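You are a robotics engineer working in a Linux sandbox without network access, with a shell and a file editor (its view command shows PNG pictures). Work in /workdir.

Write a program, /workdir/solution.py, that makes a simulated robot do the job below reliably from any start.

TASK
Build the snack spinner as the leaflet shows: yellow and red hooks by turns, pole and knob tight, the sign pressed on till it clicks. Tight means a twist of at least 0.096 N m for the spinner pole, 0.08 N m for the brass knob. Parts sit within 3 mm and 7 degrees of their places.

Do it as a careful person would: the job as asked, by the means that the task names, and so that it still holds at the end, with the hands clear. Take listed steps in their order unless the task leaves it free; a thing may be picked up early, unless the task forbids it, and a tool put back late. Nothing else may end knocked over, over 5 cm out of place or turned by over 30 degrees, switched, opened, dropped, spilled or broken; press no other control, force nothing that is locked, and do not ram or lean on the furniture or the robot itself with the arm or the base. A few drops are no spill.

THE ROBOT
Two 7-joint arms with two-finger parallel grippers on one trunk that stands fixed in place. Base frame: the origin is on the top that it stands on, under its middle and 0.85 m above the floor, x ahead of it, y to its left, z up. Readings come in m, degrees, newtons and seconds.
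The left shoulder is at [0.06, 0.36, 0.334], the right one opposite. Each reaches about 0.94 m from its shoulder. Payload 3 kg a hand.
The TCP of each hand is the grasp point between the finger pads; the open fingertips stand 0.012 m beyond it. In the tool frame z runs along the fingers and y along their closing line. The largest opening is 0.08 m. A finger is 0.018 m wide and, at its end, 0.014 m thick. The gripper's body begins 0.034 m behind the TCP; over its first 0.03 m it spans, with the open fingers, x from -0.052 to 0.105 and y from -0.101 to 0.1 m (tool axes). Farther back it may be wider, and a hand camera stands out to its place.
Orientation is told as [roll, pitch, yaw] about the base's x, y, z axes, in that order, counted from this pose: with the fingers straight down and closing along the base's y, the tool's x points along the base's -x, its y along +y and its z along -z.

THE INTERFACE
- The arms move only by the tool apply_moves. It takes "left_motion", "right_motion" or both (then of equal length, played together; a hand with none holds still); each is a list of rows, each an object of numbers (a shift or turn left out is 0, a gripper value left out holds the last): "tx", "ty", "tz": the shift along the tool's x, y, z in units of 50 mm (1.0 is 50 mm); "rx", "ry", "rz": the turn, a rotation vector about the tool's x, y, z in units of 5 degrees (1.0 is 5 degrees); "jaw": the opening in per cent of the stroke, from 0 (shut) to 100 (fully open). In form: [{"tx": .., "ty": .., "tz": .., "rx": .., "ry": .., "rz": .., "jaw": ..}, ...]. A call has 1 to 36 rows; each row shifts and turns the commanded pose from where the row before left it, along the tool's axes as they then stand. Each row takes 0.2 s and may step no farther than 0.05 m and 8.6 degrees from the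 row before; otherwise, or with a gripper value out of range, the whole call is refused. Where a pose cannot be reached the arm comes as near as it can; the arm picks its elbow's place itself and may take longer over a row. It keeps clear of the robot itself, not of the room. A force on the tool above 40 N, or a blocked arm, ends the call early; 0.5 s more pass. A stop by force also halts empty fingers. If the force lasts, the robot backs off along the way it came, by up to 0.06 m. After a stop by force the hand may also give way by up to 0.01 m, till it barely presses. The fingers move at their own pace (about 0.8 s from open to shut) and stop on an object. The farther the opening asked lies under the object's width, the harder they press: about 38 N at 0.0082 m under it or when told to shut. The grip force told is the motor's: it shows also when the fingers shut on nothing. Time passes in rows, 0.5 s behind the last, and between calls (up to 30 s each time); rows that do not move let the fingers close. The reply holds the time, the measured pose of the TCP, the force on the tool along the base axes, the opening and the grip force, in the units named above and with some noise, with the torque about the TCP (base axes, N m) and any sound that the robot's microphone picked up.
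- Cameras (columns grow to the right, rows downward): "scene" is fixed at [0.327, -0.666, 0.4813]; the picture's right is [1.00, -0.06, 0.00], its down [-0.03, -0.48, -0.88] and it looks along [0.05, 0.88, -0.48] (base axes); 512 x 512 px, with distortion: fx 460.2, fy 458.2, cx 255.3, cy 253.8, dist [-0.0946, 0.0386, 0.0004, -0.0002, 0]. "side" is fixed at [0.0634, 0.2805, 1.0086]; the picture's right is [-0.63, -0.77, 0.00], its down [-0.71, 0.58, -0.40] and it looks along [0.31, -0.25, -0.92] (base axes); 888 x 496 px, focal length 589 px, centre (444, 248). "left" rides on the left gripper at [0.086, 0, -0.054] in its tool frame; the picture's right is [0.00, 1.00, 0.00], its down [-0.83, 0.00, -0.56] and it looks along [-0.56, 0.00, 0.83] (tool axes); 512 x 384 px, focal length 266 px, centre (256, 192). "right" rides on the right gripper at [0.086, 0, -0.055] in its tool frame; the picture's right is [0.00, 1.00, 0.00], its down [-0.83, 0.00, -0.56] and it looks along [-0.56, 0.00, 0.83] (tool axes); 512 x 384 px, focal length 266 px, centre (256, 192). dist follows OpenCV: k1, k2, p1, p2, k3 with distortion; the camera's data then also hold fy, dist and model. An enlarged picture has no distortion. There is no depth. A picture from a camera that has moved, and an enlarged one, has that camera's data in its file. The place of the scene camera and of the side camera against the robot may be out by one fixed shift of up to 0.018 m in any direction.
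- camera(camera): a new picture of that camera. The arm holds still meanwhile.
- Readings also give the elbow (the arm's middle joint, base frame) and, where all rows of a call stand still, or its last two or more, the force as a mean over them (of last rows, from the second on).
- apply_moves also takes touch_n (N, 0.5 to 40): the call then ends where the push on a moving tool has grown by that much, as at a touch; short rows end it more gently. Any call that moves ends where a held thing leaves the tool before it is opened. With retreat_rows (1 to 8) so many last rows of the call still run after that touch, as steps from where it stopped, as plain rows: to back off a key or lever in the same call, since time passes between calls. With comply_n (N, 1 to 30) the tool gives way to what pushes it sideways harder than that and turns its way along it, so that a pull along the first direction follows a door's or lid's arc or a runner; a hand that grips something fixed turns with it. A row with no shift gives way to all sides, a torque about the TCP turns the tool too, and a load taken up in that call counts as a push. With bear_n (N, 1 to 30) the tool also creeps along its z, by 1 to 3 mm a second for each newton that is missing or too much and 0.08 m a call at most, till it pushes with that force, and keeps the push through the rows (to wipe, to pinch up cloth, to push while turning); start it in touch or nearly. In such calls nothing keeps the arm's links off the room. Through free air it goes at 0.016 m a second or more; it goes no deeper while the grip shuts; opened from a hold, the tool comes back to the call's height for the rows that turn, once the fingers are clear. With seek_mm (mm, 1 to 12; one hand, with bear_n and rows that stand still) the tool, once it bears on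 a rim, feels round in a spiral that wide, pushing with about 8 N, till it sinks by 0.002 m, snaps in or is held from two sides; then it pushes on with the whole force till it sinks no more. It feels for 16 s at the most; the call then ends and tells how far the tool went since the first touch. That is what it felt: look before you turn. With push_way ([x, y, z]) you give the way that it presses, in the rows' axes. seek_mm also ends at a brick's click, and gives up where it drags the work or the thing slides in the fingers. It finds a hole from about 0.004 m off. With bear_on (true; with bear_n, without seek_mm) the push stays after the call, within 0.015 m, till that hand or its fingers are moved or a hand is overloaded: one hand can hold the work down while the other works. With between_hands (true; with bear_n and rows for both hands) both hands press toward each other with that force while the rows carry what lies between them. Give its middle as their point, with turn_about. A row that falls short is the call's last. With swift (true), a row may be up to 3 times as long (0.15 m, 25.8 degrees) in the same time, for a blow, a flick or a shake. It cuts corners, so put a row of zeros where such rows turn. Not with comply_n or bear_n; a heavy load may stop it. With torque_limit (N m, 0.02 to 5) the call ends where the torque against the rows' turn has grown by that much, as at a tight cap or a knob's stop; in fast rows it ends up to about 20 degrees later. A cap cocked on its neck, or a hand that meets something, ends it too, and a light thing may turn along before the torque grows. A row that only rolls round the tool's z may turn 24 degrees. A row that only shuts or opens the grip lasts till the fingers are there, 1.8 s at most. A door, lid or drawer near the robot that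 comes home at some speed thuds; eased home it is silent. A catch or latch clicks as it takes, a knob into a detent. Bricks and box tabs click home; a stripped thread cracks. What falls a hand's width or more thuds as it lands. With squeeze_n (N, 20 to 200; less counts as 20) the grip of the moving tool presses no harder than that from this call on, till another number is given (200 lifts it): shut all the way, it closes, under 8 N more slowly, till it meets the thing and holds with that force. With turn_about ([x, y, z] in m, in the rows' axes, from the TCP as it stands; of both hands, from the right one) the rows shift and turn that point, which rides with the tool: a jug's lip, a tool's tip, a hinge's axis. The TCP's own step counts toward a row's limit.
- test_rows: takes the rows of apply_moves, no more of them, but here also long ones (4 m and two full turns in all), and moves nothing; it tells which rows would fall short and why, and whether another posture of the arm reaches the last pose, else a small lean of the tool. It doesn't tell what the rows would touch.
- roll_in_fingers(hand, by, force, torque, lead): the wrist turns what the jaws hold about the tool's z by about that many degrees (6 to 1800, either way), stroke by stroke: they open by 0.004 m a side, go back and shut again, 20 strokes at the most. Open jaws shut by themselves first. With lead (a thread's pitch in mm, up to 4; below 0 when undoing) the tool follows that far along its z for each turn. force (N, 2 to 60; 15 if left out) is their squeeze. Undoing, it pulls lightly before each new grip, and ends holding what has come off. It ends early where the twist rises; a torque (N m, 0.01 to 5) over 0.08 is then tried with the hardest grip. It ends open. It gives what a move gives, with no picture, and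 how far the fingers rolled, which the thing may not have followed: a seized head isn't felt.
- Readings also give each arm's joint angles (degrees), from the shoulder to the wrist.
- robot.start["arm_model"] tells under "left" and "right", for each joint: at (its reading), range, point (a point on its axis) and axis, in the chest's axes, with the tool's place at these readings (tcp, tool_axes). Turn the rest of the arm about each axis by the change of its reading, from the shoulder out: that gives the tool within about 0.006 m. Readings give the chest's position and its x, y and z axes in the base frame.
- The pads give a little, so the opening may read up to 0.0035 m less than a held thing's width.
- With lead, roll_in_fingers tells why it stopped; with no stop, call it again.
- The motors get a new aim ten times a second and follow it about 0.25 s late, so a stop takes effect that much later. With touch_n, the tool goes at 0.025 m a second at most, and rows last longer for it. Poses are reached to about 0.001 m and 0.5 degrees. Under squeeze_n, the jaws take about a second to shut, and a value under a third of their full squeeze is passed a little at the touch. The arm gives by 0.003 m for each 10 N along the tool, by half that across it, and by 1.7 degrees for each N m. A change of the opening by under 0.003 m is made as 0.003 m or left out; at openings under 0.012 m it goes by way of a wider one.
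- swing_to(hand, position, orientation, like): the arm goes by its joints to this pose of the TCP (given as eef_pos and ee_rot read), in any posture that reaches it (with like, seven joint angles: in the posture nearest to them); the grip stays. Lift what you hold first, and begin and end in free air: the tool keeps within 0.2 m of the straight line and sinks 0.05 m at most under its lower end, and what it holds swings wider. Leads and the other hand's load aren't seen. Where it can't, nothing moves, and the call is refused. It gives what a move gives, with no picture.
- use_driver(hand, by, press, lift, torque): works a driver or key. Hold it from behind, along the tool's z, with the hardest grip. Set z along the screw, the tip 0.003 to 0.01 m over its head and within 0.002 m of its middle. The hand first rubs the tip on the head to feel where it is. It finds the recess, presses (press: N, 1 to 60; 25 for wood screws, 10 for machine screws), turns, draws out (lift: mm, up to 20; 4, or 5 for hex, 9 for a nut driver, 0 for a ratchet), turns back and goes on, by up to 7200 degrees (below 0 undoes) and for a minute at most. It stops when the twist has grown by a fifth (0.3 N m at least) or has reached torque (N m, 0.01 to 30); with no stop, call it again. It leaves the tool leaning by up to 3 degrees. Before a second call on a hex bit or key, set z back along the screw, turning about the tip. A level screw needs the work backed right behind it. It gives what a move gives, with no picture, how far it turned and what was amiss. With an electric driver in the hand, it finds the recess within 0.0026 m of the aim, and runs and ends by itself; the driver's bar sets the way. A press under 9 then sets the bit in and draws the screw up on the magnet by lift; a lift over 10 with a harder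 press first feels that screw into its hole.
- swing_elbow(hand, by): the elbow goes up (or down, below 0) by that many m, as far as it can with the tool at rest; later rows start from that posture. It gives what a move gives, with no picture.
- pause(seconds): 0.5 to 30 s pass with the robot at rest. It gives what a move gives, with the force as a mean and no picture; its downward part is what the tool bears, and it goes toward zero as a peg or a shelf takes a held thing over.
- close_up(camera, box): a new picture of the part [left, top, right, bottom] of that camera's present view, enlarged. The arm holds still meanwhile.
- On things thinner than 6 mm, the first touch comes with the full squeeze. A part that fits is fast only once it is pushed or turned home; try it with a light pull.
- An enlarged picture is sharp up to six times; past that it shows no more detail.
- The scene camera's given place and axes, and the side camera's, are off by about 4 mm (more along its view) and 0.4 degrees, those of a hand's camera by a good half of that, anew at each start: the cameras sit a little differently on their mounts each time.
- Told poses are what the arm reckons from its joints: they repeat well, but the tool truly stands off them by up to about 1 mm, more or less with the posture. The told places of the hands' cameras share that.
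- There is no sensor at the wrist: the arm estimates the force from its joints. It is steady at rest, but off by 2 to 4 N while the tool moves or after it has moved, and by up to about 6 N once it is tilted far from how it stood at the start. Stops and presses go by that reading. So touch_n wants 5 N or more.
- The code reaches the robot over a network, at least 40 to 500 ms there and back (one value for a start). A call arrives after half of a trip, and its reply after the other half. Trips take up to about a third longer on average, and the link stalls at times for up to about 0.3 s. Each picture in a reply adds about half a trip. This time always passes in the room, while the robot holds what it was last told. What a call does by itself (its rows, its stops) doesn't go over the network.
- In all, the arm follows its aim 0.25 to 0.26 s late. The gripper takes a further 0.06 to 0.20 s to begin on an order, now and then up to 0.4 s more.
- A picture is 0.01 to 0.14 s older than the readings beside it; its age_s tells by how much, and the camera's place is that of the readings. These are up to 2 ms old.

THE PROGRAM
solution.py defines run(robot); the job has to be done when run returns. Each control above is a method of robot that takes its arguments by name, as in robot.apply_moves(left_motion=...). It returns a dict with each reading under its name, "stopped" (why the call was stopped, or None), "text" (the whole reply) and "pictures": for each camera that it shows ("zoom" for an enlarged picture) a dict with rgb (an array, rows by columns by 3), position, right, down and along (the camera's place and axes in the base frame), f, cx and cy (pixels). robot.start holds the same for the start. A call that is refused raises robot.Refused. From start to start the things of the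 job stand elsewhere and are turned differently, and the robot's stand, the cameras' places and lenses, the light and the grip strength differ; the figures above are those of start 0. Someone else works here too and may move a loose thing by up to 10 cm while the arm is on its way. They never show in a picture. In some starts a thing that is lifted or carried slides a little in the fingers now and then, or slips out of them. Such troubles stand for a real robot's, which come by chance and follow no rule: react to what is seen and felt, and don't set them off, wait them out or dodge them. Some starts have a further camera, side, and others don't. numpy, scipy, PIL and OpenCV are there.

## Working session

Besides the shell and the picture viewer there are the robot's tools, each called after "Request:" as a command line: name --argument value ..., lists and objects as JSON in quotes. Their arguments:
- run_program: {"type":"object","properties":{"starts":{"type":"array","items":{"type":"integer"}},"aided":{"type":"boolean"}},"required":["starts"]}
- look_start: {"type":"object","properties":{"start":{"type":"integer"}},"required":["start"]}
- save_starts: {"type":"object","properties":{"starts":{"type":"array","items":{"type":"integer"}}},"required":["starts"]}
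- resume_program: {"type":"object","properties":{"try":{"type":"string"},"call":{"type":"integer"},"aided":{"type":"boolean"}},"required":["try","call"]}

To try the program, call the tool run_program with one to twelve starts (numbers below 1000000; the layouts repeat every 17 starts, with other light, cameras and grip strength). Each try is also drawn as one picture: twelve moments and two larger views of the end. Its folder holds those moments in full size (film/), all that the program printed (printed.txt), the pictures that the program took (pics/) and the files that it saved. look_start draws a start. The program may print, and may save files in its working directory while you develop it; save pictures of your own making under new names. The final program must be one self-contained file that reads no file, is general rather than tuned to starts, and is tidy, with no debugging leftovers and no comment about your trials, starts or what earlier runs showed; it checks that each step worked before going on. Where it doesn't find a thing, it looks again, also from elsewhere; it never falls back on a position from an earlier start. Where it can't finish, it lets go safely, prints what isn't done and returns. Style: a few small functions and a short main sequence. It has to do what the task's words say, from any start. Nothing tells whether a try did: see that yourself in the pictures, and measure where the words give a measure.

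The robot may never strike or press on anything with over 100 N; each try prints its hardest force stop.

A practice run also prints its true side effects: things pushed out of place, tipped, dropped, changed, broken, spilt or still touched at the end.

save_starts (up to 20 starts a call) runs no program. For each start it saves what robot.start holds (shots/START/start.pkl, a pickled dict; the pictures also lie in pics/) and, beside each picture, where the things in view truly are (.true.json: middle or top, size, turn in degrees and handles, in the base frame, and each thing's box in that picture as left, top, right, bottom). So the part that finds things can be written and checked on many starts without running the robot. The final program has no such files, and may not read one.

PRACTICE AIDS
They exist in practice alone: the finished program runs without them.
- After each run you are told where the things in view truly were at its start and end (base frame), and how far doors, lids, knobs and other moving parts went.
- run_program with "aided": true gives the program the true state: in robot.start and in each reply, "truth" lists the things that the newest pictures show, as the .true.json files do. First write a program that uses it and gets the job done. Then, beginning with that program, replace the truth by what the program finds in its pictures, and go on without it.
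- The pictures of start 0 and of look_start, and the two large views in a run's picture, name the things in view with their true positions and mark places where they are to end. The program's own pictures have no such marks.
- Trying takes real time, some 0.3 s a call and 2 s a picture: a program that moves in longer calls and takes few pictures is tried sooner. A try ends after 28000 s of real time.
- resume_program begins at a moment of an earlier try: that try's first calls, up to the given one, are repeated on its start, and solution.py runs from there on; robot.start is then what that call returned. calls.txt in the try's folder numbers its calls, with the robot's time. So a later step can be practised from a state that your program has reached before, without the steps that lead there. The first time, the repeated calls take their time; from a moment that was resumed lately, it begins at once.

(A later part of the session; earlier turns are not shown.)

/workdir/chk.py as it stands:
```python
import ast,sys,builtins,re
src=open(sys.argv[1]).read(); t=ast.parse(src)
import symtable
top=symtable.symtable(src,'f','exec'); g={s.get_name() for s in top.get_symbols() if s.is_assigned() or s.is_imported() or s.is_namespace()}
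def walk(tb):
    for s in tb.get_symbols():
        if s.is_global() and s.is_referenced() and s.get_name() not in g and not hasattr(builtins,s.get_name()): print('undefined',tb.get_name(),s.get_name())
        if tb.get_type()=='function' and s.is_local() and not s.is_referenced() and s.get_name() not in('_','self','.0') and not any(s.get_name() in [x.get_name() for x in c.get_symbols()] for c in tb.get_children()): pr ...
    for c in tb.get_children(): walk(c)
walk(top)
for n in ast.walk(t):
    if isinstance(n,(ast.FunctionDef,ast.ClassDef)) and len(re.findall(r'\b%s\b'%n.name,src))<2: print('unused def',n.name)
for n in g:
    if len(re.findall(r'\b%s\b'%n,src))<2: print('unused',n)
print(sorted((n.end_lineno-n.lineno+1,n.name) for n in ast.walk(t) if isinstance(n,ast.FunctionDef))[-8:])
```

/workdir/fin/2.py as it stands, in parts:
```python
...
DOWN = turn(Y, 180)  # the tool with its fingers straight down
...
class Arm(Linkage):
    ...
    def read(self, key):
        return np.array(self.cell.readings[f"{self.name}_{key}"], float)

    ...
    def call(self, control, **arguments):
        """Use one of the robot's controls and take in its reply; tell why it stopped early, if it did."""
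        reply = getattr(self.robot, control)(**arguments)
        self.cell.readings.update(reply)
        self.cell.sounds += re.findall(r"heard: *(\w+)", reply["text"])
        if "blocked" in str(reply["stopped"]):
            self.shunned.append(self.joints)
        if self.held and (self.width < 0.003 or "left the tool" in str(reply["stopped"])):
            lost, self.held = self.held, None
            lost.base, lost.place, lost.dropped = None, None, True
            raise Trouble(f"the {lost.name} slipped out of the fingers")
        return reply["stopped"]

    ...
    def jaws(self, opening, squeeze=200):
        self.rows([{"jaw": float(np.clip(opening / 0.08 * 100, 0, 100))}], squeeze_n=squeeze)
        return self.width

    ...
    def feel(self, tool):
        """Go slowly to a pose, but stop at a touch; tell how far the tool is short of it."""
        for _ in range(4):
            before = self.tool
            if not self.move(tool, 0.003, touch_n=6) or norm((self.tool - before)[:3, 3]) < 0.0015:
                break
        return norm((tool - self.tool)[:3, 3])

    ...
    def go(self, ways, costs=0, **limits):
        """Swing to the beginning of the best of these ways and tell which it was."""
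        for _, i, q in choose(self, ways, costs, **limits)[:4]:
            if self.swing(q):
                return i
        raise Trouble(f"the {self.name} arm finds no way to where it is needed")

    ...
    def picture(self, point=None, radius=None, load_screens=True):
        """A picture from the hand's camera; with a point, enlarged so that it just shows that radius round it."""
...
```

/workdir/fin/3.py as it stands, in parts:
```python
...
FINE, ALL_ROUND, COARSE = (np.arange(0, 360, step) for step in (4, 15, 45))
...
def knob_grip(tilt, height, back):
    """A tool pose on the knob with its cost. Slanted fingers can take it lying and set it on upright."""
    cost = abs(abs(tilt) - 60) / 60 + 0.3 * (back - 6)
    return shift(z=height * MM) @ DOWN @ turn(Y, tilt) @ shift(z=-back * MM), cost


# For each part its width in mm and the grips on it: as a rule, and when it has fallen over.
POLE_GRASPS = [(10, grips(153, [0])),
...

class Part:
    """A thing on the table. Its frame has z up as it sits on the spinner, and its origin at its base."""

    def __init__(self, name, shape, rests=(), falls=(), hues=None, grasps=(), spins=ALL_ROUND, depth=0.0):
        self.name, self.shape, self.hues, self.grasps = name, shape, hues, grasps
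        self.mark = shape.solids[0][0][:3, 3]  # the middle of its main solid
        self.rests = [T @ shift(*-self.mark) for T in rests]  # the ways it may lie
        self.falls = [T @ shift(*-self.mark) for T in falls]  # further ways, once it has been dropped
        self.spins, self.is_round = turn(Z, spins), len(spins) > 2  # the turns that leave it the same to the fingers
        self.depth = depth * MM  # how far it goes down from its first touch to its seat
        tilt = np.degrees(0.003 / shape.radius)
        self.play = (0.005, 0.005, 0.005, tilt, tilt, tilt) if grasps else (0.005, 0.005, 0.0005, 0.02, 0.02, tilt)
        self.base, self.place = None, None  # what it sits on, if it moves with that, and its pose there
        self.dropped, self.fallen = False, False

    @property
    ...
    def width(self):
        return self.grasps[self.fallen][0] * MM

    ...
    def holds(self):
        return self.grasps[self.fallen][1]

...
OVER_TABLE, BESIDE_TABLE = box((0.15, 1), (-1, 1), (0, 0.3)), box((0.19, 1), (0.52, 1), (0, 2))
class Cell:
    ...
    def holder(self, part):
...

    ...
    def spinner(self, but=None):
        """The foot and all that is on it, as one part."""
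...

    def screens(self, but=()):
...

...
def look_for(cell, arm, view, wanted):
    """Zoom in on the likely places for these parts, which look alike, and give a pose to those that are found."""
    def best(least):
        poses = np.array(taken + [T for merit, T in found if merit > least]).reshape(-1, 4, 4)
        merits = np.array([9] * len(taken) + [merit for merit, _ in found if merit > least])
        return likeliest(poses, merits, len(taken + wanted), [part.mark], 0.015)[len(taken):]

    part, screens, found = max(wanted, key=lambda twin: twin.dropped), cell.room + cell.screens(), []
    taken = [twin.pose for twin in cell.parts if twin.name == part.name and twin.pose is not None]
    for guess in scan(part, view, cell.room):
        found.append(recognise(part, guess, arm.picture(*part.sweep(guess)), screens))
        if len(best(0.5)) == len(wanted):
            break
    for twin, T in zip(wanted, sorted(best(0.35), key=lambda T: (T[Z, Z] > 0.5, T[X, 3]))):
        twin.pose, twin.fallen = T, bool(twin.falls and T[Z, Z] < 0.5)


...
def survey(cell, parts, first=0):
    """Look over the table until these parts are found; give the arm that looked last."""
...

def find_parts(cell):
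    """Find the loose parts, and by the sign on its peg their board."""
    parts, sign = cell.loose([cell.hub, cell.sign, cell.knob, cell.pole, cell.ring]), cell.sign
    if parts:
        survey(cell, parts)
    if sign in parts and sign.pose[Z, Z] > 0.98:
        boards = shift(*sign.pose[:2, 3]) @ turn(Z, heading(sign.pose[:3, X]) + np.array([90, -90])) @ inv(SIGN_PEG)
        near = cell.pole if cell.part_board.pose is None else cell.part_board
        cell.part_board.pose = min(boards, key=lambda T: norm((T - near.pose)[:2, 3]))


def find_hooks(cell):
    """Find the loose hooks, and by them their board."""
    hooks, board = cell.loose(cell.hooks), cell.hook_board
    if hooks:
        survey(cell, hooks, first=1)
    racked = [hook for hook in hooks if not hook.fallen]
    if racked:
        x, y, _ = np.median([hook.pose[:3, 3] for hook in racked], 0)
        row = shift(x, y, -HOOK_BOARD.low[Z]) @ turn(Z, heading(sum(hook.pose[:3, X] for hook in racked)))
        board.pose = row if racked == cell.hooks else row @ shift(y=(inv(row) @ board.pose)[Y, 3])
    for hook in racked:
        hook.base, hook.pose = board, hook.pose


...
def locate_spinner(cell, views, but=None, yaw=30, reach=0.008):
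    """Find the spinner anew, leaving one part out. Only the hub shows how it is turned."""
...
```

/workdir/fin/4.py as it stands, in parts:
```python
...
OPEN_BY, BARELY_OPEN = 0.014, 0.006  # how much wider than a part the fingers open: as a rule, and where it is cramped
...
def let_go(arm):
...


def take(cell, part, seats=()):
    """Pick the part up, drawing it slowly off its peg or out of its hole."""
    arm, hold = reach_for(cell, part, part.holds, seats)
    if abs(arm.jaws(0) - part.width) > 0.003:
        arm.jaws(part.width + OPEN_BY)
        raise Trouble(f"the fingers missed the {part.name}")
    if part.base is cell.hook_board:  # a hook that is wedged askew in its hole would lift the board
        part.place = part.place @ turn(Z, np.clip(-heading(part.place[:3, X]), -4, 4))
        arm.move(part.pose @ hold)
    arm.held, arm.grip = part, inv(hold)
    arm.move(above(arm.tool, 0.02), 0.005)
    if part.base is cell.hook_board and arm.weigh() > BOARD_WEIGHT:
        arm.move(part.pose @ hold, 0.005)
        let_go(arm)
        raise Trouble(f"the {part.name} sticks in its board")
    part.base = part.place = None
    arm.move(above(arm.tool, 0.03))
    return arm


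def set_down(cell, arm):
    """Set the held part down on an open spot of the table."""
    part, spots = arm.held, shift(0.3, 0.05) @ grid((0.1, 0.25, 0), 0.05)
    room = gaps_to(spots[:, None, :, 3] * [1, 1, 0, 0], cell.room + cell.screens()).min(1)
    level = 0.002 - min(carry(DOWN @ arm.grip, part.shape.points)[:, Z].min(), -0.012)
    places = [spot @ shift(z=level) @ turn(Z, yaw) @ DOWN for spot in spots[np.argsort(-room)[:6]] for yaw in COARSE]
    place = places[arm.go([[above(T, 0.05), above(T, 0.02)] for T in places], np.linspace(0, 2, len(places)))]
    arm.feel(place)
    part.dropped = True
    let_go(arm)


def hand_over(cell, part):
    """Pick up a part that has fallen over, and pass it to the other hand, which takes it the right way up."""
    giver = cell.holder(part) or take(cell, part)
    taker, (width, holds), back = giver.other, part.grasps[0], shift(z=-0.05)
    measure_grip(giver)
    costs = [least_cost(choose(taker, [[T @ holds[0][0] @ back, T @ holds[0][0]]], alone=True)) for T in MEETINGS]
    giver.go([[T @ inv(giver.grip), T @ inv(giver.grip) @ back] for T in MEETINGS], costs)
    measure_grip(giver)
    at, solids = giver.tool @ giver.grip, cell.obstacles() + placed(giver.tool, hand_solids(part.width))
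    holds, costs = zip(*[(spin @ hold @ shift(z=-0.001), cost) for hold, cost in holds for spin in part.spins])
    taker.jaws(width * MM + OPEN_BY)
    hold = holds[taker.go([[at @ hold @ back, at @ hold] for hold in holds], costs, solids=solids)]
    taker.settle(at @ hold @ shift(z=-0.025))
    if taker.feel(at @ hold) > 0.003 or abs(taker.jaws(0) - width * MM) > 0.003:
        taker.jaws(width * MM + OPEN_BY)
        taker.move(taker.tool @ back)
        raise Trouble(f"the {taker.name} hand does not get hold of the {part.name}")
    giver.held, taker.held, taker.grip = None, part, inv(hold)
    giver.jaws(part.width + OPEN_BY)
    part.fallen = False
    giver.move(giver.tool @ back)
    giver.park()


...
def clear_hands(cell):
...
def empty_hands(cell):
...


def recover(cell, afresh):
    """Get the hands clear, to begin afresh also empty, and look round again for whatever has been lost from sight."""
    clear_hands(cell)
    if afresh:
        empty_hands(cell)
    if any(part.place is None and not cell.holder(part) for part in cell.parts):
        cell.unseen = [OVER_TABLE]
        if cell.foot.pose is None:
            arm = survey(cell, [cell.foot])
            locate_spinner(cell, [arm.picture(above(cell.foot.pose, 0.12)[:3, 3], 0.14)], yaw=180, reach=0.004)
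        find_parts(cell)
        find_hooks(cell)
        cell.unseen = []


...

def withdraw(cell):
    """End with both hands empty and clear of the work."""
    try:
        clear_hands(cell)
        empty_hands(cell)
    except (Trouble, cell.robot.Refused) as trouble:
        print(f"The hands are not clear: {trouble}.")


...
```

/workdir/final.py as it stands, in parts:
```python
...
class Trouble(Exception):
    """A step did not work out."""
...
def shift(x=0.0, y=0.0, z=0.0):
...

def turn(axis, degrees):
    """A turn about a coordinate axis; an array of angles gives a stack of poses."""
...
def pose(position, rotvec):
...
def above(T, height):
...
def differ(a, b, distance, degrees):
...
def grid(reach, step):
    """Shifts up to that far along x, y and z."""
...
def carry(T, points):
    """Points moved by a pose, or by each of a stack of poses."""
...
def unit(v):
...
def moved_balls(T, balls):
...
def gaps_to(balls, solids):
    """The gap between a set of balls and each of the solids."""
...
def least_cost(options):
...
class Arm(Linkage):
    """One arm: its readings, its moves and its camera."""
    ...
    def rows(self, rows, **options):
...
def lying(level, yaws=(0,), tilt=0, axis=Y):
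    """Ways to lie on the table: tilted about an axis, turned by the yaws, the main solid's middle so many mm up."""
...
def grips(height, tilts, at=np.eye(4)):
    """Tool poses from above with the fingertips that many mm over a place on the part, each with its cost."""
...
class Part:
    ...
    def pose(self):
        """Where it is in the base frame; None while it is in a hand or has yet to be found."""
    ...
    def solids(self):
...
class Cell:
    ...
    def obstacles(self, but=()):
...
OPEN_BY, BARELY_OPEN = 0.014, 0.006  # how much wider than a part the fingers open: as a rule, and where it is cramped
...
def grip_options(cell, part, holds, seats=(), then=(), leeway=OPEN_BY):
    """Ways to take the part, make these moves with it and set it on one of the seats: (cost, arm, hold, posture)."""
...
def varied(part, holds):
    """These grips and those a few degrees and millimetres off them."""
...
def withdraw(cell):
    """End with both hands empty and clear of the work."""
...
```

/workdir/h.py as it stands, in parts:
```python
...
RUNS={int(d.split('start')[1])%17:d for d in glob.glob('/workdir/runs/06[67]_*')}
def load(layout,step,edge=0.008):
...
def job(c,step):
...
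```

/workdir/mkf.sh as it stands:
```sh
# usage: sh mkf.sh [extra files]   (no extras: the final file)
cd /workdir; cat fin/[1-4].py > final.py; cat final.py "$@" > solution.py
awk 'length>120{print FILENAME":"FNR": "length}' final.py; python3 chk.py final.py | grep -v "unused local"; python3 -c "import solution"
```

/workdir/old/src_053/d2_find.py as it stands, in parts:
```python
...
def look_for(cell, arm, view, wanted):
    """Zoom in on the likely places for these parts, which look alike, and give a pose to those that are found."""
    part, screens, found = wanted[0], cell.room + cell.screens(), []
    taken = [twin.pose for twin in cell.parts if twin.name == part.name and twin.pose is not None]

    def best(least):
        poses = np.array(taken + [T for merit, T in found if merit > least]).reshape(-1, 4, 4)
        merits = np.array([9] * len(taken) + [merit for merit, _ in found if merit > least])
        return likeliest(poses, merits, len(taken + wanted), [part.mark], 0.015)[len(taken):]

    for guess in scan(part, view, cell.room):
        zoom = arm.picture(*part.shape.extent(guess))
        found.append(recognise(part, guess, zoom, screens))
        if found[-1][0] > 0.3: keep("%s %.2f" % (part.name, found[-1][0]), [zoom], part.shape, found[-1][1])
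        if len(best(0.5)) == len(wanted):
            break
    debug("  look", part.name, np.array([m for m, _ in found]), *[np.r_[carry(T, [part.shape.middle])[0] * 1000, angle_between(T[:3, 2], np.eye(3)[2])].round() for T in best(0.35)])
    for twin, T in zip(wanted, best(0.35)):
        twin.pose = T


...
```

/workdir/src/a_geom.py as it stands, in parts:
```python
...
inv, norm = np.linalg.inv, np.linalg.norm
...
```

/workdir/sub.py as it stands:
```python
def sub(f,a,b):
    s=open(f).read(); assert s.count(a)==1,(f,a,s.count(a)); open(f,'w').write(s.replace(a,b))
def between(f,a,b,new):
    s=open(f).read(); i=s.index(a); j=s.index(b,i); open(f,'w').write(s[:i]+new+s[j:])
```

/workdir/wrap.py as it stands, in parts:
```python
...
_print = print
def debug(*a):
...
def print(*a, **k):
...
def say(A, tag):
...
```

```bash
cd /workdir && sh mkf.sh >/dev/null; cat > h4.py <<'E'
from h import *
rng=np.random.default_rng(int(sys.argv[3]) if len(sys.argv)>3 else 1)
T_=[0,-20,20,-40,40,60,-60]
SETS=dict(
 hook=dict(peg=(7.8,[g for side in (90,-90) for sp in (0,180) for g in grips(-2.7,T_,shift(z=-0.009)@turn(Z,side)@turn(Y,-90)@turn(Z,sp))]),
           bar=(15.7,[g for side in (90,-90) for sp in (0,180) for x in (0.014,0.04) for g in grips(-2.7,T_,shift(x,0,0.00785)@turn(X,side)@turn(Z,sp))])),
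 sign=dict(sock=(15,[g for sp in (0,180) for g in grips(-6,T_,shift(z=0.003)@turn(Z,90)@turn(Y,-90)@turn(Z,sp))]),
           plate=(49.5,[g for sp in (0,180) for x in (-0.03,0.03) for g in grips(-2,T_,shift(x,0,0.03925)@turn(X,90)@turn(Z,sp))])),
 pole=dict(shaft=(16,[g for side in (90,-90) for z in (0.035,0.07,0.125) for g in grips(-10,T_,shift(z=z)@turn(Y,side))])))
def sample(kind):
    while True:
        L=rng.choice(list(RUNS)); step={'hook':rng.integers(5,10),'sign':10,'pole':0,'ring':1,'hub':2,'knob':3}[kind]
        try: c=load(L,step)
        except FileNotFoundError: continue
        p=c.hooks[step-4] if kind=='hook' else job(c,step)[0]
        a,b=p.pose[:2,3],c.foot.pose[:2,3]
        for _ in range(50):
            xy=a+(b-a)*rng.random()+rng.normal(0,0.08,2); yaw=rng.uniform(0,360)
            lie={'hook':lambda:lying(3.7,[yaw],rng.choice([90,-90]),X),'sign':lambda:lying(5,[yaw],95,X),'pole':lambda:lying(13.3,[yaw],90),'ring':lambda:lying(4),'hub':lambda:lying(11),'knob':lambda:lying(12.6,[yaw],90)}[kind]()[0]
            T=shift(*xy)@lie@shift(*-p.mark); pts=carry(T,p.shape.points)
            if gaps_to(np.c_[pts,0*pts[:,0]],c.obstacles([p])[1:]).min()>0 and pts[:,0].min()>0.08:
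                p.base=None; p.place=T; p.dropped=True; p.fallen=kind in SETS
                return L,step,c,p
if __name__=='__main__':
  kind=sys.argv[1]; res=[]
  for k in range(int(sys.argv[2])):
    L,step,c,p=sample(kind); s=() if p.fallen else job(c,step)[1]
    a=least_cost(grip_options(c,p,p.holds,s)); row=[a<50]
    if a>=50:
        b=least_cost(grip_options(c,p,varied(p,p.holds),s,(),BARELY_OPEN)); row.append(b<50); out={}
        for name,g in SETS.get(kind,{'noseat':p.grasps[0]}).items():
            p.grasps=[g,g]; out[name]=round(float(least_cost(grip_options(c,p,p.holds,(),(),0.01))),1); row.append(out[name]<50)
        print(L,step,(p.pose[:2,3]*1000).round(),'rel',((p.pose-c.foot.pose)[:2,3]*1000).round(),'%.1f'%b,out,flush=True)
    res.append(row)
  print(kind,'plain',np.mean([r[0] for r in res]),'varied',np.mean([any(r[:2]) for r in res]),'A',np.mean([any(r[:3]) for r in res]),'B',np.mean([any(r[:2]+r[3:]) for r in res]),'all',np.mean([any(r) for r in res]))
E
(time timeout 550 python3 h4.py hook 80) > /tmp/a.txt 2>&1 & (time timeout 550 python3 h4.py sign 60) > /tmp/b.txt 2>&1; wait; head -60 /tmp/a.txt /tmp/b.txt
```

```text
==> /tmp/a.txt <==
8 7 [222. 145.] rel [-140.  -22.] 99.0 {'peg': 99.0, 'bar': 4.1}
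0 5 [147. 323.] rel [-166.  204.] 99.0 {'peg': 99.0, 'bar': 99.0}
6 7 [384. 233.] rel [ 59. 123.] 5.7 {'peg': 3.0, 'bar': 4.7}
0 5 [241. 407.] rel [-71. 288.] 99.0 {'peg': 99.0, 'bar': 5.1}
1 5 [203. 349.] rel [-113.  159.] 99.0 {'peg': 99.0, 'bar': 99.0}
3 7 [233. 234.] rel [-42. 130.] 99.0 {'peg': 99.0, 'bar': 7.9}
14 9 [345. 209.] rel [ 45. 111.] 6.1 {'peg': 6.4, 'bar': 99.0}
2 7 [223. 258.] rel [-52. 104.] 99.0 {'peg': 99.0, 'bar': 99.0}
7 6 [229. 314.] rel [-30.  95.] 99.0 {'peg': 99.0, 'bar': 99.0}
3 9 [370. 128.] rel [97. 25.] 99.0 {'peg': 99.0, 'bar': 99.0}
14 9 [398. 472.] rel [ 97. 373.] 99.0 {'peg': 99.0, 'bar': 99.0}
0 6 [490. 230.] rel [175. 111.] 6.0 {'peg': 6.7, 'bar': 99.0}
16 9 [417. 105.] rel [164.   0.] 99.0 {'peg': 3.8, 'bar': 4.5}
15 5 [137. 108.] rel [-163.  -23.] 99.0 {'peg': 1.5, 'bar': 2.4}
9 9 [341.  61.] rel [ 98. -40.] 99.0 {'peg': 9.9, 'bar': 99.0}
12 6 [165. 275.] rel [-204.  181.] 99.0 {'peg': 99.0, 'bar': 2.0}
5 9 [417. 147.] rel [144.   3.] 99.0 {'peg': 99.0, 'bar': 2.6}
13 5 [215. 166.] rel [-138.   13.] 99.0 {'peg': 1.6, 'bar': 1.9}
7 6 [457. 186.] rel [197. -33.] 99.0 {'peg': 1.8, 'bar': 1.5}
0 9 [420.  94.] rel [105. -26.] 99.0 {'peg': 7.2, 'bar': 99.0}
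13 7 [194. 460.] rel [-159.  307.] 99.0 {'peg': 99.0, 'bar': 99.0}
4 8 [235. 330.] rel [-128.  214.] 3.5 {'peg': 3.2, 'bar': 6.9}
11 5 [249. 240.] rel [-32. 124.] 5.0 {'peg': 5.3, 'bar': 5.1}
1 6 [197. 212.] rel [-121.   22.] 99.0 {'peg': 99.0, 'bar': 4.0}
7 6 [384. 205.] rel [124. -13.] 99.0 {'peg': 5.0, 'bar': 1.8}
5 9 [421. 229.] rel [148.  85.] 99.0 {'peg': 5.3, 'bar': 99.0}
14 8 [346. 211.] rel [ 46. 110.] 5.5 {'peg': 2.4, 'bar': 99.0}
4 9 [434.   1.] rel [  72. -115.] 7.6 {'peg': 99.0, 'bar': 3.9}
3 5 [134. 241.] rel [-140.  139.] 6.0 {'peg': 6.5, 'bar': 99.0}
0 6 [422.  27.] rel [108. -92.] 99.0 {'peg': 1.5, 'bar': 2.6}
7 6 [459. 376.] rel [199. 158.] 99.0 {'peg': 99.0, 'bar': 3.3}
14 5 [352. 184.] rel [52. 84.] 99.0 {'peg': 99.0, 'bar': 2.7}
5 8 [147. 327.] rel [-126.  183.] 99.0 {'peg': 99.0, 'bar': 99.0}
0 5 [203. 231.] rel [-109.  112.] 99.0 {'peg': 3.6, 'bar': 5.3}
11 9 [359. 195.] rel [76. 79.] 99.0 {'peg': 99.0, 'bar': 12.5}
0 8 [513. 135.] rel [199.  16.] 99.0 {'peg': 99.0, 'bar': 99.0}
14 9 [613. 434.] rel [312. 336.] 99.0 {'peg': 99.0, 'bar': 99.0}
9 8 [291. 257.] rel [ 47. 154.] 99.0 {'peg': 99.0, 'bar': 99.0}
14 6 [428. 212.] rel [129. 113.] 99.0 {'peg': 99.0, 'bar': 2.2}
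3 5 [187. 270.] rel [-87. 168.] 99.0 {'peg': 99.0, 'bar': 99.0}
13 9 [182. 308.] rel [-170.  156.] 99.0 {'peg': 99.0, 'bar': 5.1}
1 5 [416. 344.] rel [ 99. 154.] 99.0 {'peg': 99.0, 'bar': 6.7}
9 7 [312. 213.] rel [ 67. 112.] 6.7 {'peg': 99.0, 'bar': 5.3}
7 9 [450. 135.] rel [191. -84.] 3.9 {'peg': 2.2, 'bar': 1.9}
12 5 [199. 446.] rel [-171.  352.] 99.0 {'peg': 99.0, 'bar': 99.0}
7 5 [397. 579.] rel [138. 362.] 99.0 {'peg': 99.0, 'bar': 99.0}
4 7 [189. 394.] rel [-174.  278.] 99.0 {'peg': 99.0, 'bar': 7.1}
4 8 [506. 275.] rel [143. 159.] 99.0 {'peg': 99.0, 'bar': 99.0}
9 7 [326.  44.] rel [ 81. -57.] 99.0 {'peg': 99.0, 'bar': 2.5}
2 7 [413. 500.] rel [138. 346.] 99.0 {'peg': 99.0, 'bar': 99.0}
6 9 [275. 270.] rel [-51. 159.] 99.0 {'peg': 99.0, 'bar': 6.0}
9 8 [254. 229.] rel [ 10. 126.] 99.0 {'peg': 7.3, 'bar': 99.0}
16 7 [270. 226.] rel [ 17. 121.] 99.0 {'peg': 9.2, 'bar': 99.0}
15 8 [161. 235.] rel [-139.  104.] 99.0 {'peg': 99.0, 'bar': 99.0}
15 7 [199. 224.] rel [-102.   93.] 99.0 {'peg': 99.0, 'bar': 99.0}
6 8 [247. 270.] rel [-78. 160.] 99.0 {'peg': 99.0, 'bar': 99.0}
4 5 [201. 226.] rel [-160.  111.] 99.0 {'peg': 2.0, 'bar': 1.5}
6 7 [462.  65.] rel [137. -45.] 99.0 {'peg': 2.6, 'bar': 99.0}
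13 7 [480. 479.] rel [126. 327.] 99.0 {'peg': 99.0, 'bar': 6.1}
14 7 [187. 187.] rel [-114.   88.] 99.0 {'peg': 99.0, 'bar': 99.0}

==> /tmp/b.txt <==
11 10 [460.  98.] rel [178. -17.] 99.0 {'sock': 4.6, 'plate': 13.3}
4 10 [426. -14.] rel [  63. -129.] 99.0 {'sock': 99.0, 'plate': 99.0}
7 10 [266.  64.] rel [   7. -154.] 5.7 {'sock': 2.4, 'plate': 3.5}
13 10 [404.  72.] rel [ 51. -80.] 99.0 {'sock': 8.7, 'plate': 5.0}
11 10 [ 542. -303.] rel [ 260. -418.] 99.0 {'sock': 99.0, 'plate': 99.0}
13 10 [349.  17.] rel [  -4. -135.] 99.0 {'sock': 99.0, 'plate': 3.3}
15 10 [237. -58.] rel [ -64. -188.] 99.0 {'sock': 99.0, 'plate': 99.0}
15 10 [321.  28.] rel [  20. -102.] 99.0 {'sock': 99.0, 'plate': 3.6}
3 10 [419.  83.] rel [144. -21.] 99.0 {'sock': 99.0, 'plate': 3.9}
5 10 [397. 112.] rel [124. -32.] 99.0 {'sock': 99.0, 'plate': 4.4}
4 10 [493.  -2.] rel [ 130. -118.] 99.0 {'sock': 99.0, 'plate': 7.0}
3 10 [424. 194.] rel [150.  91.] 3.9 {'sock': 5.3, 'plate': 99.0}
2 10 [326.  28.] rel [  50. -126.] 99.0 {'sock': 2.3, 'plate': 2.7}
6 10 [196.  72.] rel [-131.  -38.] 99.0 {'sock': 99.0, 'plate': 5.9}
13 10 [504. 121.] rel [151. -31.] 99.0 {'sock': 99.0, 'plate': 99.0}
3 10 [497.  49.] rel [222. -55.] 99.0 {'sock': 3.6, 'plate': 5.0}
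9 10 [362. 184.] rel [118.  82.] 99.0 {'sock': 6.4, 'plate': 99.0}
13 10 [465.  31.] rel [ 112. -121.] 5.6 {'sock': 5.8, 'plate': 3.3}
11 10 [123. 105.] rel [-159.  -10.] 99.0 {'sock': 99.0, 'plate': 11.5}
8 10 [468.  14.] rel [ 106. -151.] 99.0 {'sock': 99.0, 'plate': 4.5}
10 10 [263.  74.] rel [-69. -68.] 99.0 {'sock': 99.0, 'plate': 3.4}
4 10 [312.  13.] rel [ -51. -102.] 99.0 {'sock': 2.9, 'plate': 3.5}
15 10 [422.  28.] rel [ 121. -101.] 4.7 {'sock': 2.2, 'plate': 2.5}
8 10 [442.  23.] rel [  80. -142.] 4.0 {'sock': 4.0, 'plate': 99.0}
12 10 [422. -28.] rel [  51. -121.] 99.0 {'sock': 3.6, 'plate': 3.2}
1 10 [425. 301.] rel [108. 110.] 99.0 {'sock': 4.9, 'plate': 99.0}
1 10 [524. 135.] rel [206. -56.] 99.0 {'sock': 99.0, 'plate': 99.0}
4 10 [305.  36.] rel [-57. -80.] 99.0 {'sock': 99.0, 'plate': 4.2}
3 10 [424. 137.] rel [150.  33.] 99.0 {'sock': 99.0, 'plate': 4.9}
11 10 [489. -16.] rel [ 207. -131.] 99.0 {'sock': 2.7, 'plate': 4.6}
3 10 [ 521. -267.] rel [ 246. -371.] 99.0 {'sock': 99.0, 'plate': 99.0}
2 10 [ 522. -227.] rel [ 246. -381.] 99.0 {'sock': 99.0, 'plate': 5.3}
6 10 [ 559. -154.] rel [ 233. -264.] 99.0 {'sock': 3.6, 'plate': 99.0}
9 10 [316.   9.] rel [ 72. -92.] 99.0 {'sock': 3.3, 'plate': 3.6}
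14 10 [ 571. -246.] rel [ 270. -344.] 99.0 {'sock': 99.0, 'plate': 4.0}
12 10 [385. -12.] rel [  14. -105.] 99.0 {'sock': 5.4, 'plate': 3.3}
4 10 [ 536. -138.] rel [ 173. -253.] 99.0 {'sock': 3.8, 'plate': 99.0}
3 10 [454.  55.] rel [180. -48.] 6.1 {'sock': 4.2, 'plate': 3.7}
3 10 [373.  37.] rel [ 99. -67.] 99.0 {'sock': 6.3, 'plate': 3.8}
0 10 [379. -12.] rel [  63. -132.] 99.0 {'sock': 99.0, 'plate': 5.2}
sign plain 0.3333333333333333 varied 0.43333333333333335 A 0.6666666666666666 B 0.8333333333333334 all 0.9

real	0m22.711s
user	0m22.468s
sys	0m0.147s
```

```bash
cd /workdir && tail -5 /tmp/a.txt; cat > h5.py <<'E'
from h import *
rng=np.random.default_rng(int(sys.argv[2]))
T_=[0,-15,15,-30,30,45,60,-45]
def bars(yaws,xs=(0.014,0.036)): return [g for side in (90,-90) for sp in (0,180) for x in xs for y in yaws for g in grips(-2.7,T_,shift(x,0,0.00785)@turn(X,side)@turn(Z,sp+y))]
SETS=dict(peg=(7.8,[g for side in (90,-90) for sp in (0,180) for g in grips(-2.7,T_,shift(z=-0.009)@turn(Z,side)@turn(Y,-90)@turn(Z,sp))]),
 bar=(15.7,bars([0])), bar25=(26,bars([-25,25],[0.028])), wire=(3.2,bars([0],[0.06,0.08])), drag=(0,[(shift(y=s*0.0074)@h,c) for h,c in bars(range(0,180,20),[0.01,0.035]) for s in [-np.sign(h[1,2])]]))
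def sample():
    while True:
        L=rng.choice(list(RUNS)); step=rng.integers(5,10)
        try: c=load(L,step)
        except FileNotFoundError: continue
        p=c.hooks[step-4]
        a,b=carry(p.pose,[p.mark])[0,:2],c.foot.pose[:2,3]+0.12*unit(rng.normal(0,1,2)+[0,0.5])
        for _ in range(50):
            xy=a+(b-a)*rng.random()+rng.normal(0,0.04,2); yaw=rng.uniform(0,360)
            T=shift(*xy)@lying(3.7,[yaw],rng.choice([90,-90]),X)[0]@shift(*-p.mark)
            at,h,_=c.hook_board.solids[0]
            if (abs(carry(inv(at),[[*xy,0]])[0,:2])<h[:2]).all(): T=above(T,0.0211)
            pts=carry(T,p.shape.points)
            if gaps_to(np.c_[pts,0*pts[:,0]],c.obstacles([p])[1:]).min()>0 and pts[:,0].min()>0.08:
                p.base=None; p.place=T; p.dropped=True; p.fallen=True
                return L,step,c,p
res=[]
for k in range(int(sys.argv[1])):
    L,step,c,p=sample()
    out={'now':least_cost(grip_options(c,p,p.holds))}
    for name,g in SETS.items():
        p.grasps=[g,g]; out[name]=round(float(least_cost(grip_options(c,p,p.holds,(),(),0.008*(g[0]>0)))),1)
    res.append([v<50 for v in out.values()])
    if not any(res[-1][:3]): print(L,step,(p.pose[:3,3]*1000).round(),'rel',((p.pose-c.foot.pose)[:2,3]*1000).round(),list(out.values())[3:],flush=True)
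res=np.array(res); print(list(out),res.mean(0),np.maximum.accumulate(res,1).mean(0),'now+bar',res[:,[0,2]].any(1).mean(),'now+bar+25',res[:,[0,2,3]].any(1).mean())
E
(time timeout 550 python3 h5.py 80 1) > /tmp/a.txt 2>&1 & (time timeout 550 python3 h5.py 80 2) > /tmp/b.txt 2>&1; wait; head -40 /tmp/a.txt /tmp/b.txt
```

```text
hook plain 0.175 varied 0.3 A 0.4875 B 0.625 all 0.7

real	0m30.930s
user	0m30.358s
sys	0m0.127s
==> /tmp/a.txt <==
8 7 [475. 302.   4.] rel [113. 135.] [5.3, 99.0, 3.3]
9 7 [210. 291.   4.] rel [-36. 189.] [99.0, 99.0, 3.9]
14 8 [420. 109.   4.] rel [121.   9.] [99.0, 99.0, 4.4]
8 7 [353. 286.   4.] rel [-10. 119.] [99.0, 99.0, 8.1]
10 8 [249. 254.   4.] rel [-81. 110.] [99.0, 9.7, 5.5]
10 9 [465. 124.   4.] rel [135. -19.] [99.0, 99.0, 99.0]
4 7 [407. 207.   4.] rel [43. 92.] [6.9, 5.7, 6.0]
4 9 [411. 240.   4.] rel [ 49. 124.] [99.0, 99.0, 2.7]
7 6 [162. 222.   4.] rel [-98.   4.] [16.5, 99.0, 5.8]
1 9 [363. 291.   4.] rel [ 46. 101.] [99.0, 99.0, 5.5]
0 9 [483. 239.   4.] rel [168. 119.] [4.7, 99.0, 1.7]
10 8 [279. 308.  25.] rel [-50. 164.] [99.0, 99.0, 3.2]
1 7 [360. 529.  25.] rel [ 42. 338.] [99.0, 1.9, 1.3]
11 6 [355. 282.  25.] rel [ 73. 165.] [99.0, 2.7, 1.4]
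8 7 [441. 283.   4.] rel [ 78. 116.] [10.2, 99.0, 3.7]
['now', 'peg', 'bar', 'bar25', 'wire', 'drag'] [0.338 0.688 0.762 0.825 0.762 0.988] [0.338 0.7   0.812 0.875 0.912 0.988] now+bar 0.7625 now+bar+25 0.85

real	5m0.523s
user	4m56.589s
sys	0m0.869s

==> /tmp/b.txt <==
5 6 [402. 303.  25.] rel [130. 160.] [2.3, 2.4, 1.9]
6 7 [429. 120.   4.] rel [104.  10.] [8.1, 4.3, 3.0]
16 9 [265. 246.   4.] rel [ 12. 141.] [99.0, 99.0, 4.1]
12 7 [399. 207.   4.] rel [ 28. 113.] [99.0, 4.7, 4.8]
6 7 [223. 276.   4.] rel [-102.  166.] [5.4, 4.7, 2.9]
10 7 [370. 235.   4.] rel [39. 91.] [99.0, 4.8, 2.2]
9 7 [252. 265.   4.] rel [  7. 164.] [99.0, 6.5, 3.7]
0 6 [487. 245.   4.] rel [173. 126.] [99.0, 5.8, 1.4]
7 9 [232. 372.   4.] rel [-27. 153.] [99.0, 99.0, 5.4]
8 7 [406. 265.   4.] rel [43. 98.] [99.0, 99.0, 8.6]
['now', 'peg', 'bar', 'bar25', 'wire', 'drag'] [0.388 0.787 0.825 0.838 0.887 1.   ] [0.388 0.787 0.875 0.912 0.963 1.   ] now+bar 0.85 now+bar+25 0.8875

real	4m32.998s
user	4m27.422s
sys	0m3.053s
```

```bash
cd /workdir && sed -i 's/rng.normal(0,0.08,2)/rng.normal(0,0.06,2)/' h4.py; (timeout 280 python3 h4.py pole 60; timeout 280 python3 h4.py ring 50) > /tmp/a.txt 2>&1 & (timeout 280 python3 h4.py hub 40;  timeout 280 python3 h4.py knob 50) > /tmp/b.txt 2>&1; wait; head -60 /tmp/a.txt /tmp/b.txt
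```

```text
==> /tmp/a.txt <==
8 0 [358.  28.] rel [  -5. -137.] 99.0 {'shaft': 99.0}
11 0 [271.   7.] rel [ -11. -109.] 99.0 {'shaft': 1.0}
6 0 [373.  10.] rel [  48. -101.] 99.0 {'shaft': 0.9}
0 0 [275.   2.] rel [ -38. -120.] 99.0 {'shaft': 0.9}
11 0 [417.  79.] rel [134. -37.] 3.3 {'shaft': 2.0}
11 0 [ 519. -234.] rel [ 236. -350.] 99.0 {'shaft': 99.0}
1 0 [493. -48.] rel [ 177. -239.] 99.0 {'shaft': 99.0}
14 0 [346. -51.] rel [  47. -152.] 4.1 {'shaft': 1.6}
3 0 [248.  -0.] rel [ -24. -105.] 99.0 {'shaft': 1.4}
16 0 [283.  -3.] rel [  30. -109.] 99.0 {'shaft': 99.0}
7 0 [214. 112.] rel [ -47. -107.] 3.3 {'shaft': 1.0}
3 0 [347.  23.] rel [ 75. -81.] 99.0 {'shaft': 2.8}
4 0 [ 297. -267.] rel [ -65. -383.] 99.0 {'shaft': 99.0}
9 0 [441. -84.] rel [ 196. -181.] 3.7 {'shaft': 4.7}
4 0 [486.  95.] rel [124. -21.] 99.0 {'shaft': 99.0}
7 0 [282.  25.] rel [  22. -194.] 3.3 {'shaft': 1.3}
6 0 [417. -47.] rel [  92. -159.] 3.4 {'shaft': 1.8}
6 0 [388. -47.] rel [  64. -159.] 99.0 {'shaft': 1.1}
9 0 [444. -65.] rel [ 199. -162.] 99.0 {'shaft': 1.2}
15 0 [363.  31.] rel [ 63. -99.] 99.0 {'shaft': 99.0}
11 0 [221.   3.] rel [ -61. -113.] 6.4 {'shaft': 1.8}
4 0 [346.   7.] rel [ -16. -109.] 99.0 {'shaft': 99.0}
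7 0 [265.  82.] rel [   5. -136.] 3.0 {'shaft': 0.8}
11 0 [315. -10.] rel [  33. -126.] 99.0 {'shaft': 1.1}
8 0 [ 385. -201.] rel [  22. -366.] 99.0 {'shaft': 99.0}
pole plain 0.5833333333333334 varied 0.7166666666666667 A 0.85 B 0.7166666666666667 all 0.85
13 1 [364. -48.] rel [  12. -201.] 99.0 {'noseat': 99.0}
ring plain 0.98 varied 0.98 A 0.98 B 0.98 all 0.98

==> /tmp/b.txt <==
3 2 [132. 275.] rel [-141.  172.] 99.0 {'noseat': 99.0}
hub plain 0.975 varied 0.975 A 0.975 B 0.975 all 0.975
0 3 [313. 254.] rel [ -0. 136.] 99.0 {'noseat': 99.0}
4 3 [431. -43.] rel [  68. -158.] 9.1 {'noseat': 99.0}
14 3 [ 127. -239.] rel [-173. -339.] 99.0 {'noseat': 99.0}
10 3 [ 263. -272.] rel [ -67. -415.] 99.0 {'noseat': 99.0}
6 3 [ 247. -249.] rel [ -78. -359.] 99.0 {'noseat': 99.0}
knob plain 0.9 varied 0.92 A 0.92 B 0.92 all 0.92
```

```bash
cd /workdir && for d in runs/071_* runs/069_*; do echo $d $(stat -c %y $d/k000.jpg | cut -c12-19) $(stat -c %y $(ls $d/k*.jpg | tail -1) | cut -c12-19); done
```

```text
runs/071_start113 07:36:26 08:32:22
runs/071_start114 07:36:24 08:14:09
runs/071_start115 07:36:30 08:18:56
runs/071_start116 07:36:14 08:16:10
runs/071_start117 07:36:14 08:19:08
runs/071_start118 07:36:38 08:18:46
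runs/071_start119 07:36:14 08:19:13
runs/071_start120 07:36:41 08:15:41
runs/071_start132 07:36:15 08:12:53
runs/071_start137 07:36:28 08:17:29
runs/069_start103 06:22:23 06:27:40
runs/069_start104 06:22:26 06:58:33
runs/069_start105 06:22:46 07:02:08
runs/069_start106 06:22:45 07:03:54
runs/069_start107 06:22:55 07:00:46
runs/069_start108 06:22:57 06:58:31
runs/069_start109 06:22:46 07:04:42
runs/069_start110 06:22:41 06:55:59
runs/069_start111 06:22:25 06:56:04
runs/069_start112 06:22:27 06:58:51
```

```bash
cd /workdir && cp -r fin old/fin_072 && python3 - <<'E'
from sub import *
f='fin/3.py'
between(f,"# For each part its width in mm and the grips on it","class Part:",'''def any_grips(height, places, yaws=(0, 180)):
    """Grips at these places on a part that lies flat, at any slant."""
    slants = 0, 15, -15, 30, -30, 45, -45, 60
    return [grip for at in places for yaw in yaws for grip in grips(height, slants, at @ turn(Z, yaw))]


# Ways to grasp each part, as its width in mm and the grips. The first is for setting it on the spinner. The second is
# for passing it to the other hand when it has fallen over. Any further ones are for fetching it out of a tight spot.
UPRIGHT, FALLEN = 0, 1
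POLE_GRASPS = [(10, grips(153, [0])),
               (16, [grip for side in (90, -90) for grip in grips(-10, [0], shift(z=0.07) @ turn(Y, side))]),
               (16, any_grips(-7, [shift(z=z) @ turn(Y, 90) for z in (0.04, 0.08, 0.125)]))]
RING_GRASPS = [(26, grips(1.5, [0, 15, -15, 30, 45]))]
HUB_GRASPS = [(58, grips(4, [0, 15, -15, 30])),
              (58, grips(-16, [0, 30, -45, 45], turn(Y, 180)))]
KNOB_GRASPS = [(26, [knob_grip(side * tilt, height, back) for side in (1, -1) for tilt, height, back in
                     ((0, 12, 6), (45, 16, 6), (60, 16, 6), (75, 16, 6), (90, 16, 6), (90, 13, 9))])]
SIGN_GRASPS = [(6, grips(42, [0, 15, -15])),
               (15, grips(-6, [0, -15], shift(z=0.003) @ turn(Z, 90) @ turn(Y, -90))),
               (15, any_grips(-6, [shift(z=0.003) @ turn(Z, 90) @ turn(Y, -90)])),
               (49.5, any_grips(-2, [shift(x, 0, 0.03925) @ turn(X, 90) for x in (-0.027, 0.027)]))]
HOOK_GRASPS = [(7.8, [grip for side in (0, 180)
                      for grip in grips(2.5, [0, 15, -15, 30, -30], shift(0.017) @ turn(Z, side))]),
               (7.8, [grip for side in (90, -90)
                      for grip in grips(-2.7, [-15], shift(z=-0.011) @ turn(Z, side) @ turn(Y, -90))]),
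               (16, any_grips(-2.7, [shift(x, 0, 0.00785) @ turn(X, side) for x in (0.018, 0.036) for side in (90, -90)],
                              (0, 180, -20, 20, 160, 200)))]


''')
sub(f,"""

def any_grips""","""
def any_grips""") if "\n\n\n\ndef any_grips" in open(f).read() else None
sub(f,"        self.dropped, self.fallen = False, False\n","        self.dropped, self.grasp = False, UPRIGHT  # whether it may have fallen, and which of its grasps applies\n")
sub(f,"self.grasps[self.fallen][0]","self.grasps[self.grasp][0]")
sub(f,"self.grasps[self.fallen][1]","self.grasps[self.grasp][1]")
sub(f,"part, screens, found = max(wanted, key=lambda twin: twin.dropped), cell.room + cell.screens(), []","part, screens, found = wanted[0], cell.room + cell.screens(), []")
sub(f,"twin.pose, twin.fallen = T, bool(twin.falls and T[Z, Z] < 0.5)","twin.pose, twin.grasp = T, FALLEN if twin.falls and T[Z, Z] < 0.5 else UPRIGHT")
sub(f,"racked = [hook for hook in hooks if not hook.fallen]","racked = [hook for hook in hooks if hook.grasp == UPRIGHT]")
sub(f,"def find_parts(cell):","def find_parts(cell, first=0):")
sub(f,"        survey(cell, parts)\n","        survey(cell, parts, first)\n")
sub(f,"def find_hooks(cell):","def find_hooks(cell, first=1):")
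sub(f,"survey(cell, hooks, first=1)","survey(cell, hooks, first)")
f='fin/2.py'
sub(f,"lost.base, lost.place, lost.dropped = None, None, True","lost.base = lost.place = None")
f='fin/4.py'
between(f,"def set_down(cell, arm):","def hand_over",'''def set_down(cell, arm):
    """Set the held part down on an open spot of the table, if possible leaning as it does now."""
    spots, places = shift(0.3, 0.05) @ grid((0.15, 0.25, 0), 0.05), []
    room = gaps_to(moved_balls(spots, [(0, 0, z, 0) for z in (0, 0.1, 0.2)]), cell.obstacles()[1:]).min(1)
    for lean, spot in itertools.product((arm.tool, DOWN), spots[np.argsort(-room)[:4]]):
        for T in turn(Z, COARSE) @ lean:
            points = carry(T @ arm.grip, arm.held.shape.points)
            places.append(spot @ shift(*-points.mean(0)[:2], -points[:, Z].min()) @ T)
    place = places[arm.go([[above(T, 0.05), above(T, 0.025)] for T in places], np.linspace(0, 8, len(places)))]
    arm.feel(place)
    let_go(arm)


def fetch_out(cell, part):
    """Where a fallen part lies too near other things to be taken as it should, move it to an open spot."""
    costs = {}
    for part.grasp in range(FALLEN, len(part.grasps)):
        costs[part.grasp] = least_cost(grip_options(cell, part, part.holds)) + 4 * (part.grasp != FALLEN)
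    part.grasp = min(costs, key=costs.get)
    if part.grasp != FALLEN:
        set_down(cell, take(cell, part))
        survey(cell, [part])


''')
sub(f,"    part.fallen = False\n","    part.grasp = UPRIGHT\n")
sub(f,"""        arm.jaws(part.width + OPEN_BY)
        raise Trouble(f"the fingers missed""","""        arm.jaws(part.width + OPEN_BY)
        part.base = part.place = None
        raise Trouble(f"the fingers missed""")
between(f,"def recover(cell, afresh):","def withdraw",'''def recover(cell, part, attempt):
    """Get the hands clear, now and then also empty for a fresh grip, and look round for what is lost from sight."""
    clear_hands(cell)
    if attempt % 4 == 0 or part.grasp > FALLEN:
        empty_hands(cell)
    lost = {other.name for other in cell.parts if other.place is None and not cell.holder(other)}
    if lost:
        for other in cell.parts:
            other.dropped |= other.name in lost
        cell.unseen = [OVER_TABLE]
        if cell.foot.pose is None:
            arm = survey(cell, [cell.foot])
            locate_spinner(cell, [arm.picture(above(cell.foot.pose, 0.12)[:3, 3], 0.14)], yaw=180, reach=0.004)
        find_parts(cell, first=attempt - 1)
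        find_hooks(cell, first=attempt)
        cell.unseen = []


def persist(cell, step, part, *details):
    """Carry out a step, and try again where it goes wrong."""
    for attempt in range(8):
        try:
            if attempt:
                recover(cell, part, attempt)
            if part.grasp != UPRIGHT and not cell.holder(part):
                fetch_out(cell, part)
            if part.grasp != UPRIGHT:
                hand_over(cell, part)
            return step(cell, part, *details)
        except (Trouble, cell.robot.Refused) as trouble:
            print(f"Trouble at the {part.name}: {trouble}.")
    raise Trouble(f"the {part.name} could not be fitted")


''')
E
grep -n "fallen" fin/*.py | grep -v '"""\|#'; sh mkf.sh; sed -n 28,48p fin/3.py
```

```text
final.py:820: 121
[(19, 'scan'), (19, 'take'), (20, 'fit'), (20, 'line_up'), (21, '__init__'), (21, 'postures'), (22, 'hand_over'), (25, 'route')]
    """Ways to lie on the table: tilted about an axis, turned by the yaws, the main solid's middle so many mm up."""
    return [shift(z=level * MM) @ turn(Z, yaw) @ turn(axis, tilt) for yaw in yaws]


def grips(height, tilts, at=np.eye(4)):
    """Tool poses from above with the fingertips that many mm over a place on the part, each with its cost."""
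    levels = [height * MM + 0.008 * np.cos(a) + 0.009 * abs(np.sin(a)) for a in np.radians(tilts)]
    return [(at @ shift(z=level) @ DOWN @ turn(Y, tilt) @ shift(z=-0.004), abs(tilt) / 40)
            for level, tilt in zip(levels, tilts)]


def knob_grip(tilt, height, back):
    """A tool pose on the knob with its cost. Slanted fingers can take it lying and set it on upright."""
    cost = abs(abs(tilt) - 60) / 60 + 0.3 * (back - 6)
    return shift(z=height * MM) @ DOWN @ turn(Y, tilt) @ shift(z=-back * MM), cost


def any_grips(height, places, yaws=(0, 180)):
    """Grips at these places on a part that lies flat, at any slant."""
    slants = 0, 15, -15, 30, -30, 45, -45, 60
    return [grip for at in places for yaw in yaws for grip in grips(height, slants, at @ turn(Z, yaw))]
```

```bash
cd /workdir && python3 - <<'E'
from sub import *
sub('fin/3.py',"""               (16, any_grips(-2.7, [shift(x, 0, 0.00785) @ turn(X, side) for x in (0.018, 0.036) for side in (90, -90)],
""","""               (16, any_grips(-2.7, [shift(x, 0, 0.008) @ turn(X, side) for x in (0.018, 0.036) for side in (90, -90)],
""")
E
cat > e16.py <<'E'

TEST = dict(rng=None, count=None, done=set())
@wrap
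def _take(old, cell, part, seats=()):
    if TEST['rng'] is None: TEST['rng'] = np.random.default_rng(int(cell.robot.start['pictures']['left']['rgb'].sum()))
    TEST['count'] = None
    if part not in TEST['done']:
        TEST['done'].add(part)
        if len(seats) and TEST['rng'].random() < (0.55 if part in cell.hooks else 1 if part is cell.sign else 0.3):
            TEST['count'] = int(TEST['rng'].integers(2, 7))
    return old(cell, part, seats)
def slip(s):
    TEST['count'] = None
    debug('DROP', s.held.name, ((s.tool @ s.grip)[:3, 3] * 1000).round())
    w = s.width; held, s.held = s.held, None
    s.rows([{'jaw': (w + 0.008) / 0.08 * 100}, {}, {}]); s.held = held
    s.jaws(0)
_c2 = Arm.call
def _c3(s, control, **k):
    before = s.tool; r = _c2(s, control, **k)
    if s.held and TEST['count'] and differ(before, s.tool, 0.01, 10):
        TEST['count'] -= 1
        if TEST['count'] == 0: slip(s)
    return r
Arm.call = _c3
@wrap
def _measure_grip(old, arm):
    if TEST['count']: slip(arm)
    old(arm)
@wrap
def _set_down(old, cell, arm):
    old(cell, arm); say(arm, 'set down')
@wrap
def _fetch_out(old, cell, part):
    debug('FETCH', part.name, (part.pose[:3, 3] * 1000).round()); old(cell, part)
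@wrap
def _hand_over(old, cell, part):
    debug('HANDOVER', part.name); old(cell, part); debug('handed')
@wrap
def _persist(old, cell, step, part, *d):
    try: old(cell, step, part, *d)
    except Trouble as t:
        if part not in cell.hooks: raise
        print('SKIP', t); withdraw(cell); cell.hooks.remove(part); cell.parts.remove(part)
        find_parts(cell); find_hooks(cell)
def print(*a, **k):
    debug('!!', *a)
    if not a[0].startswith('Trouble'): _print(*a, **k)
E
sh mkf.sh wrap.py e16.py
```

```text
[(19, 'scan'), (19, 'take'), (20, 'fit'), (20, 'line_up'), (21, '__init__'), (21, 'postures'), (22, 'hand_over'), (25, 'route')]
```

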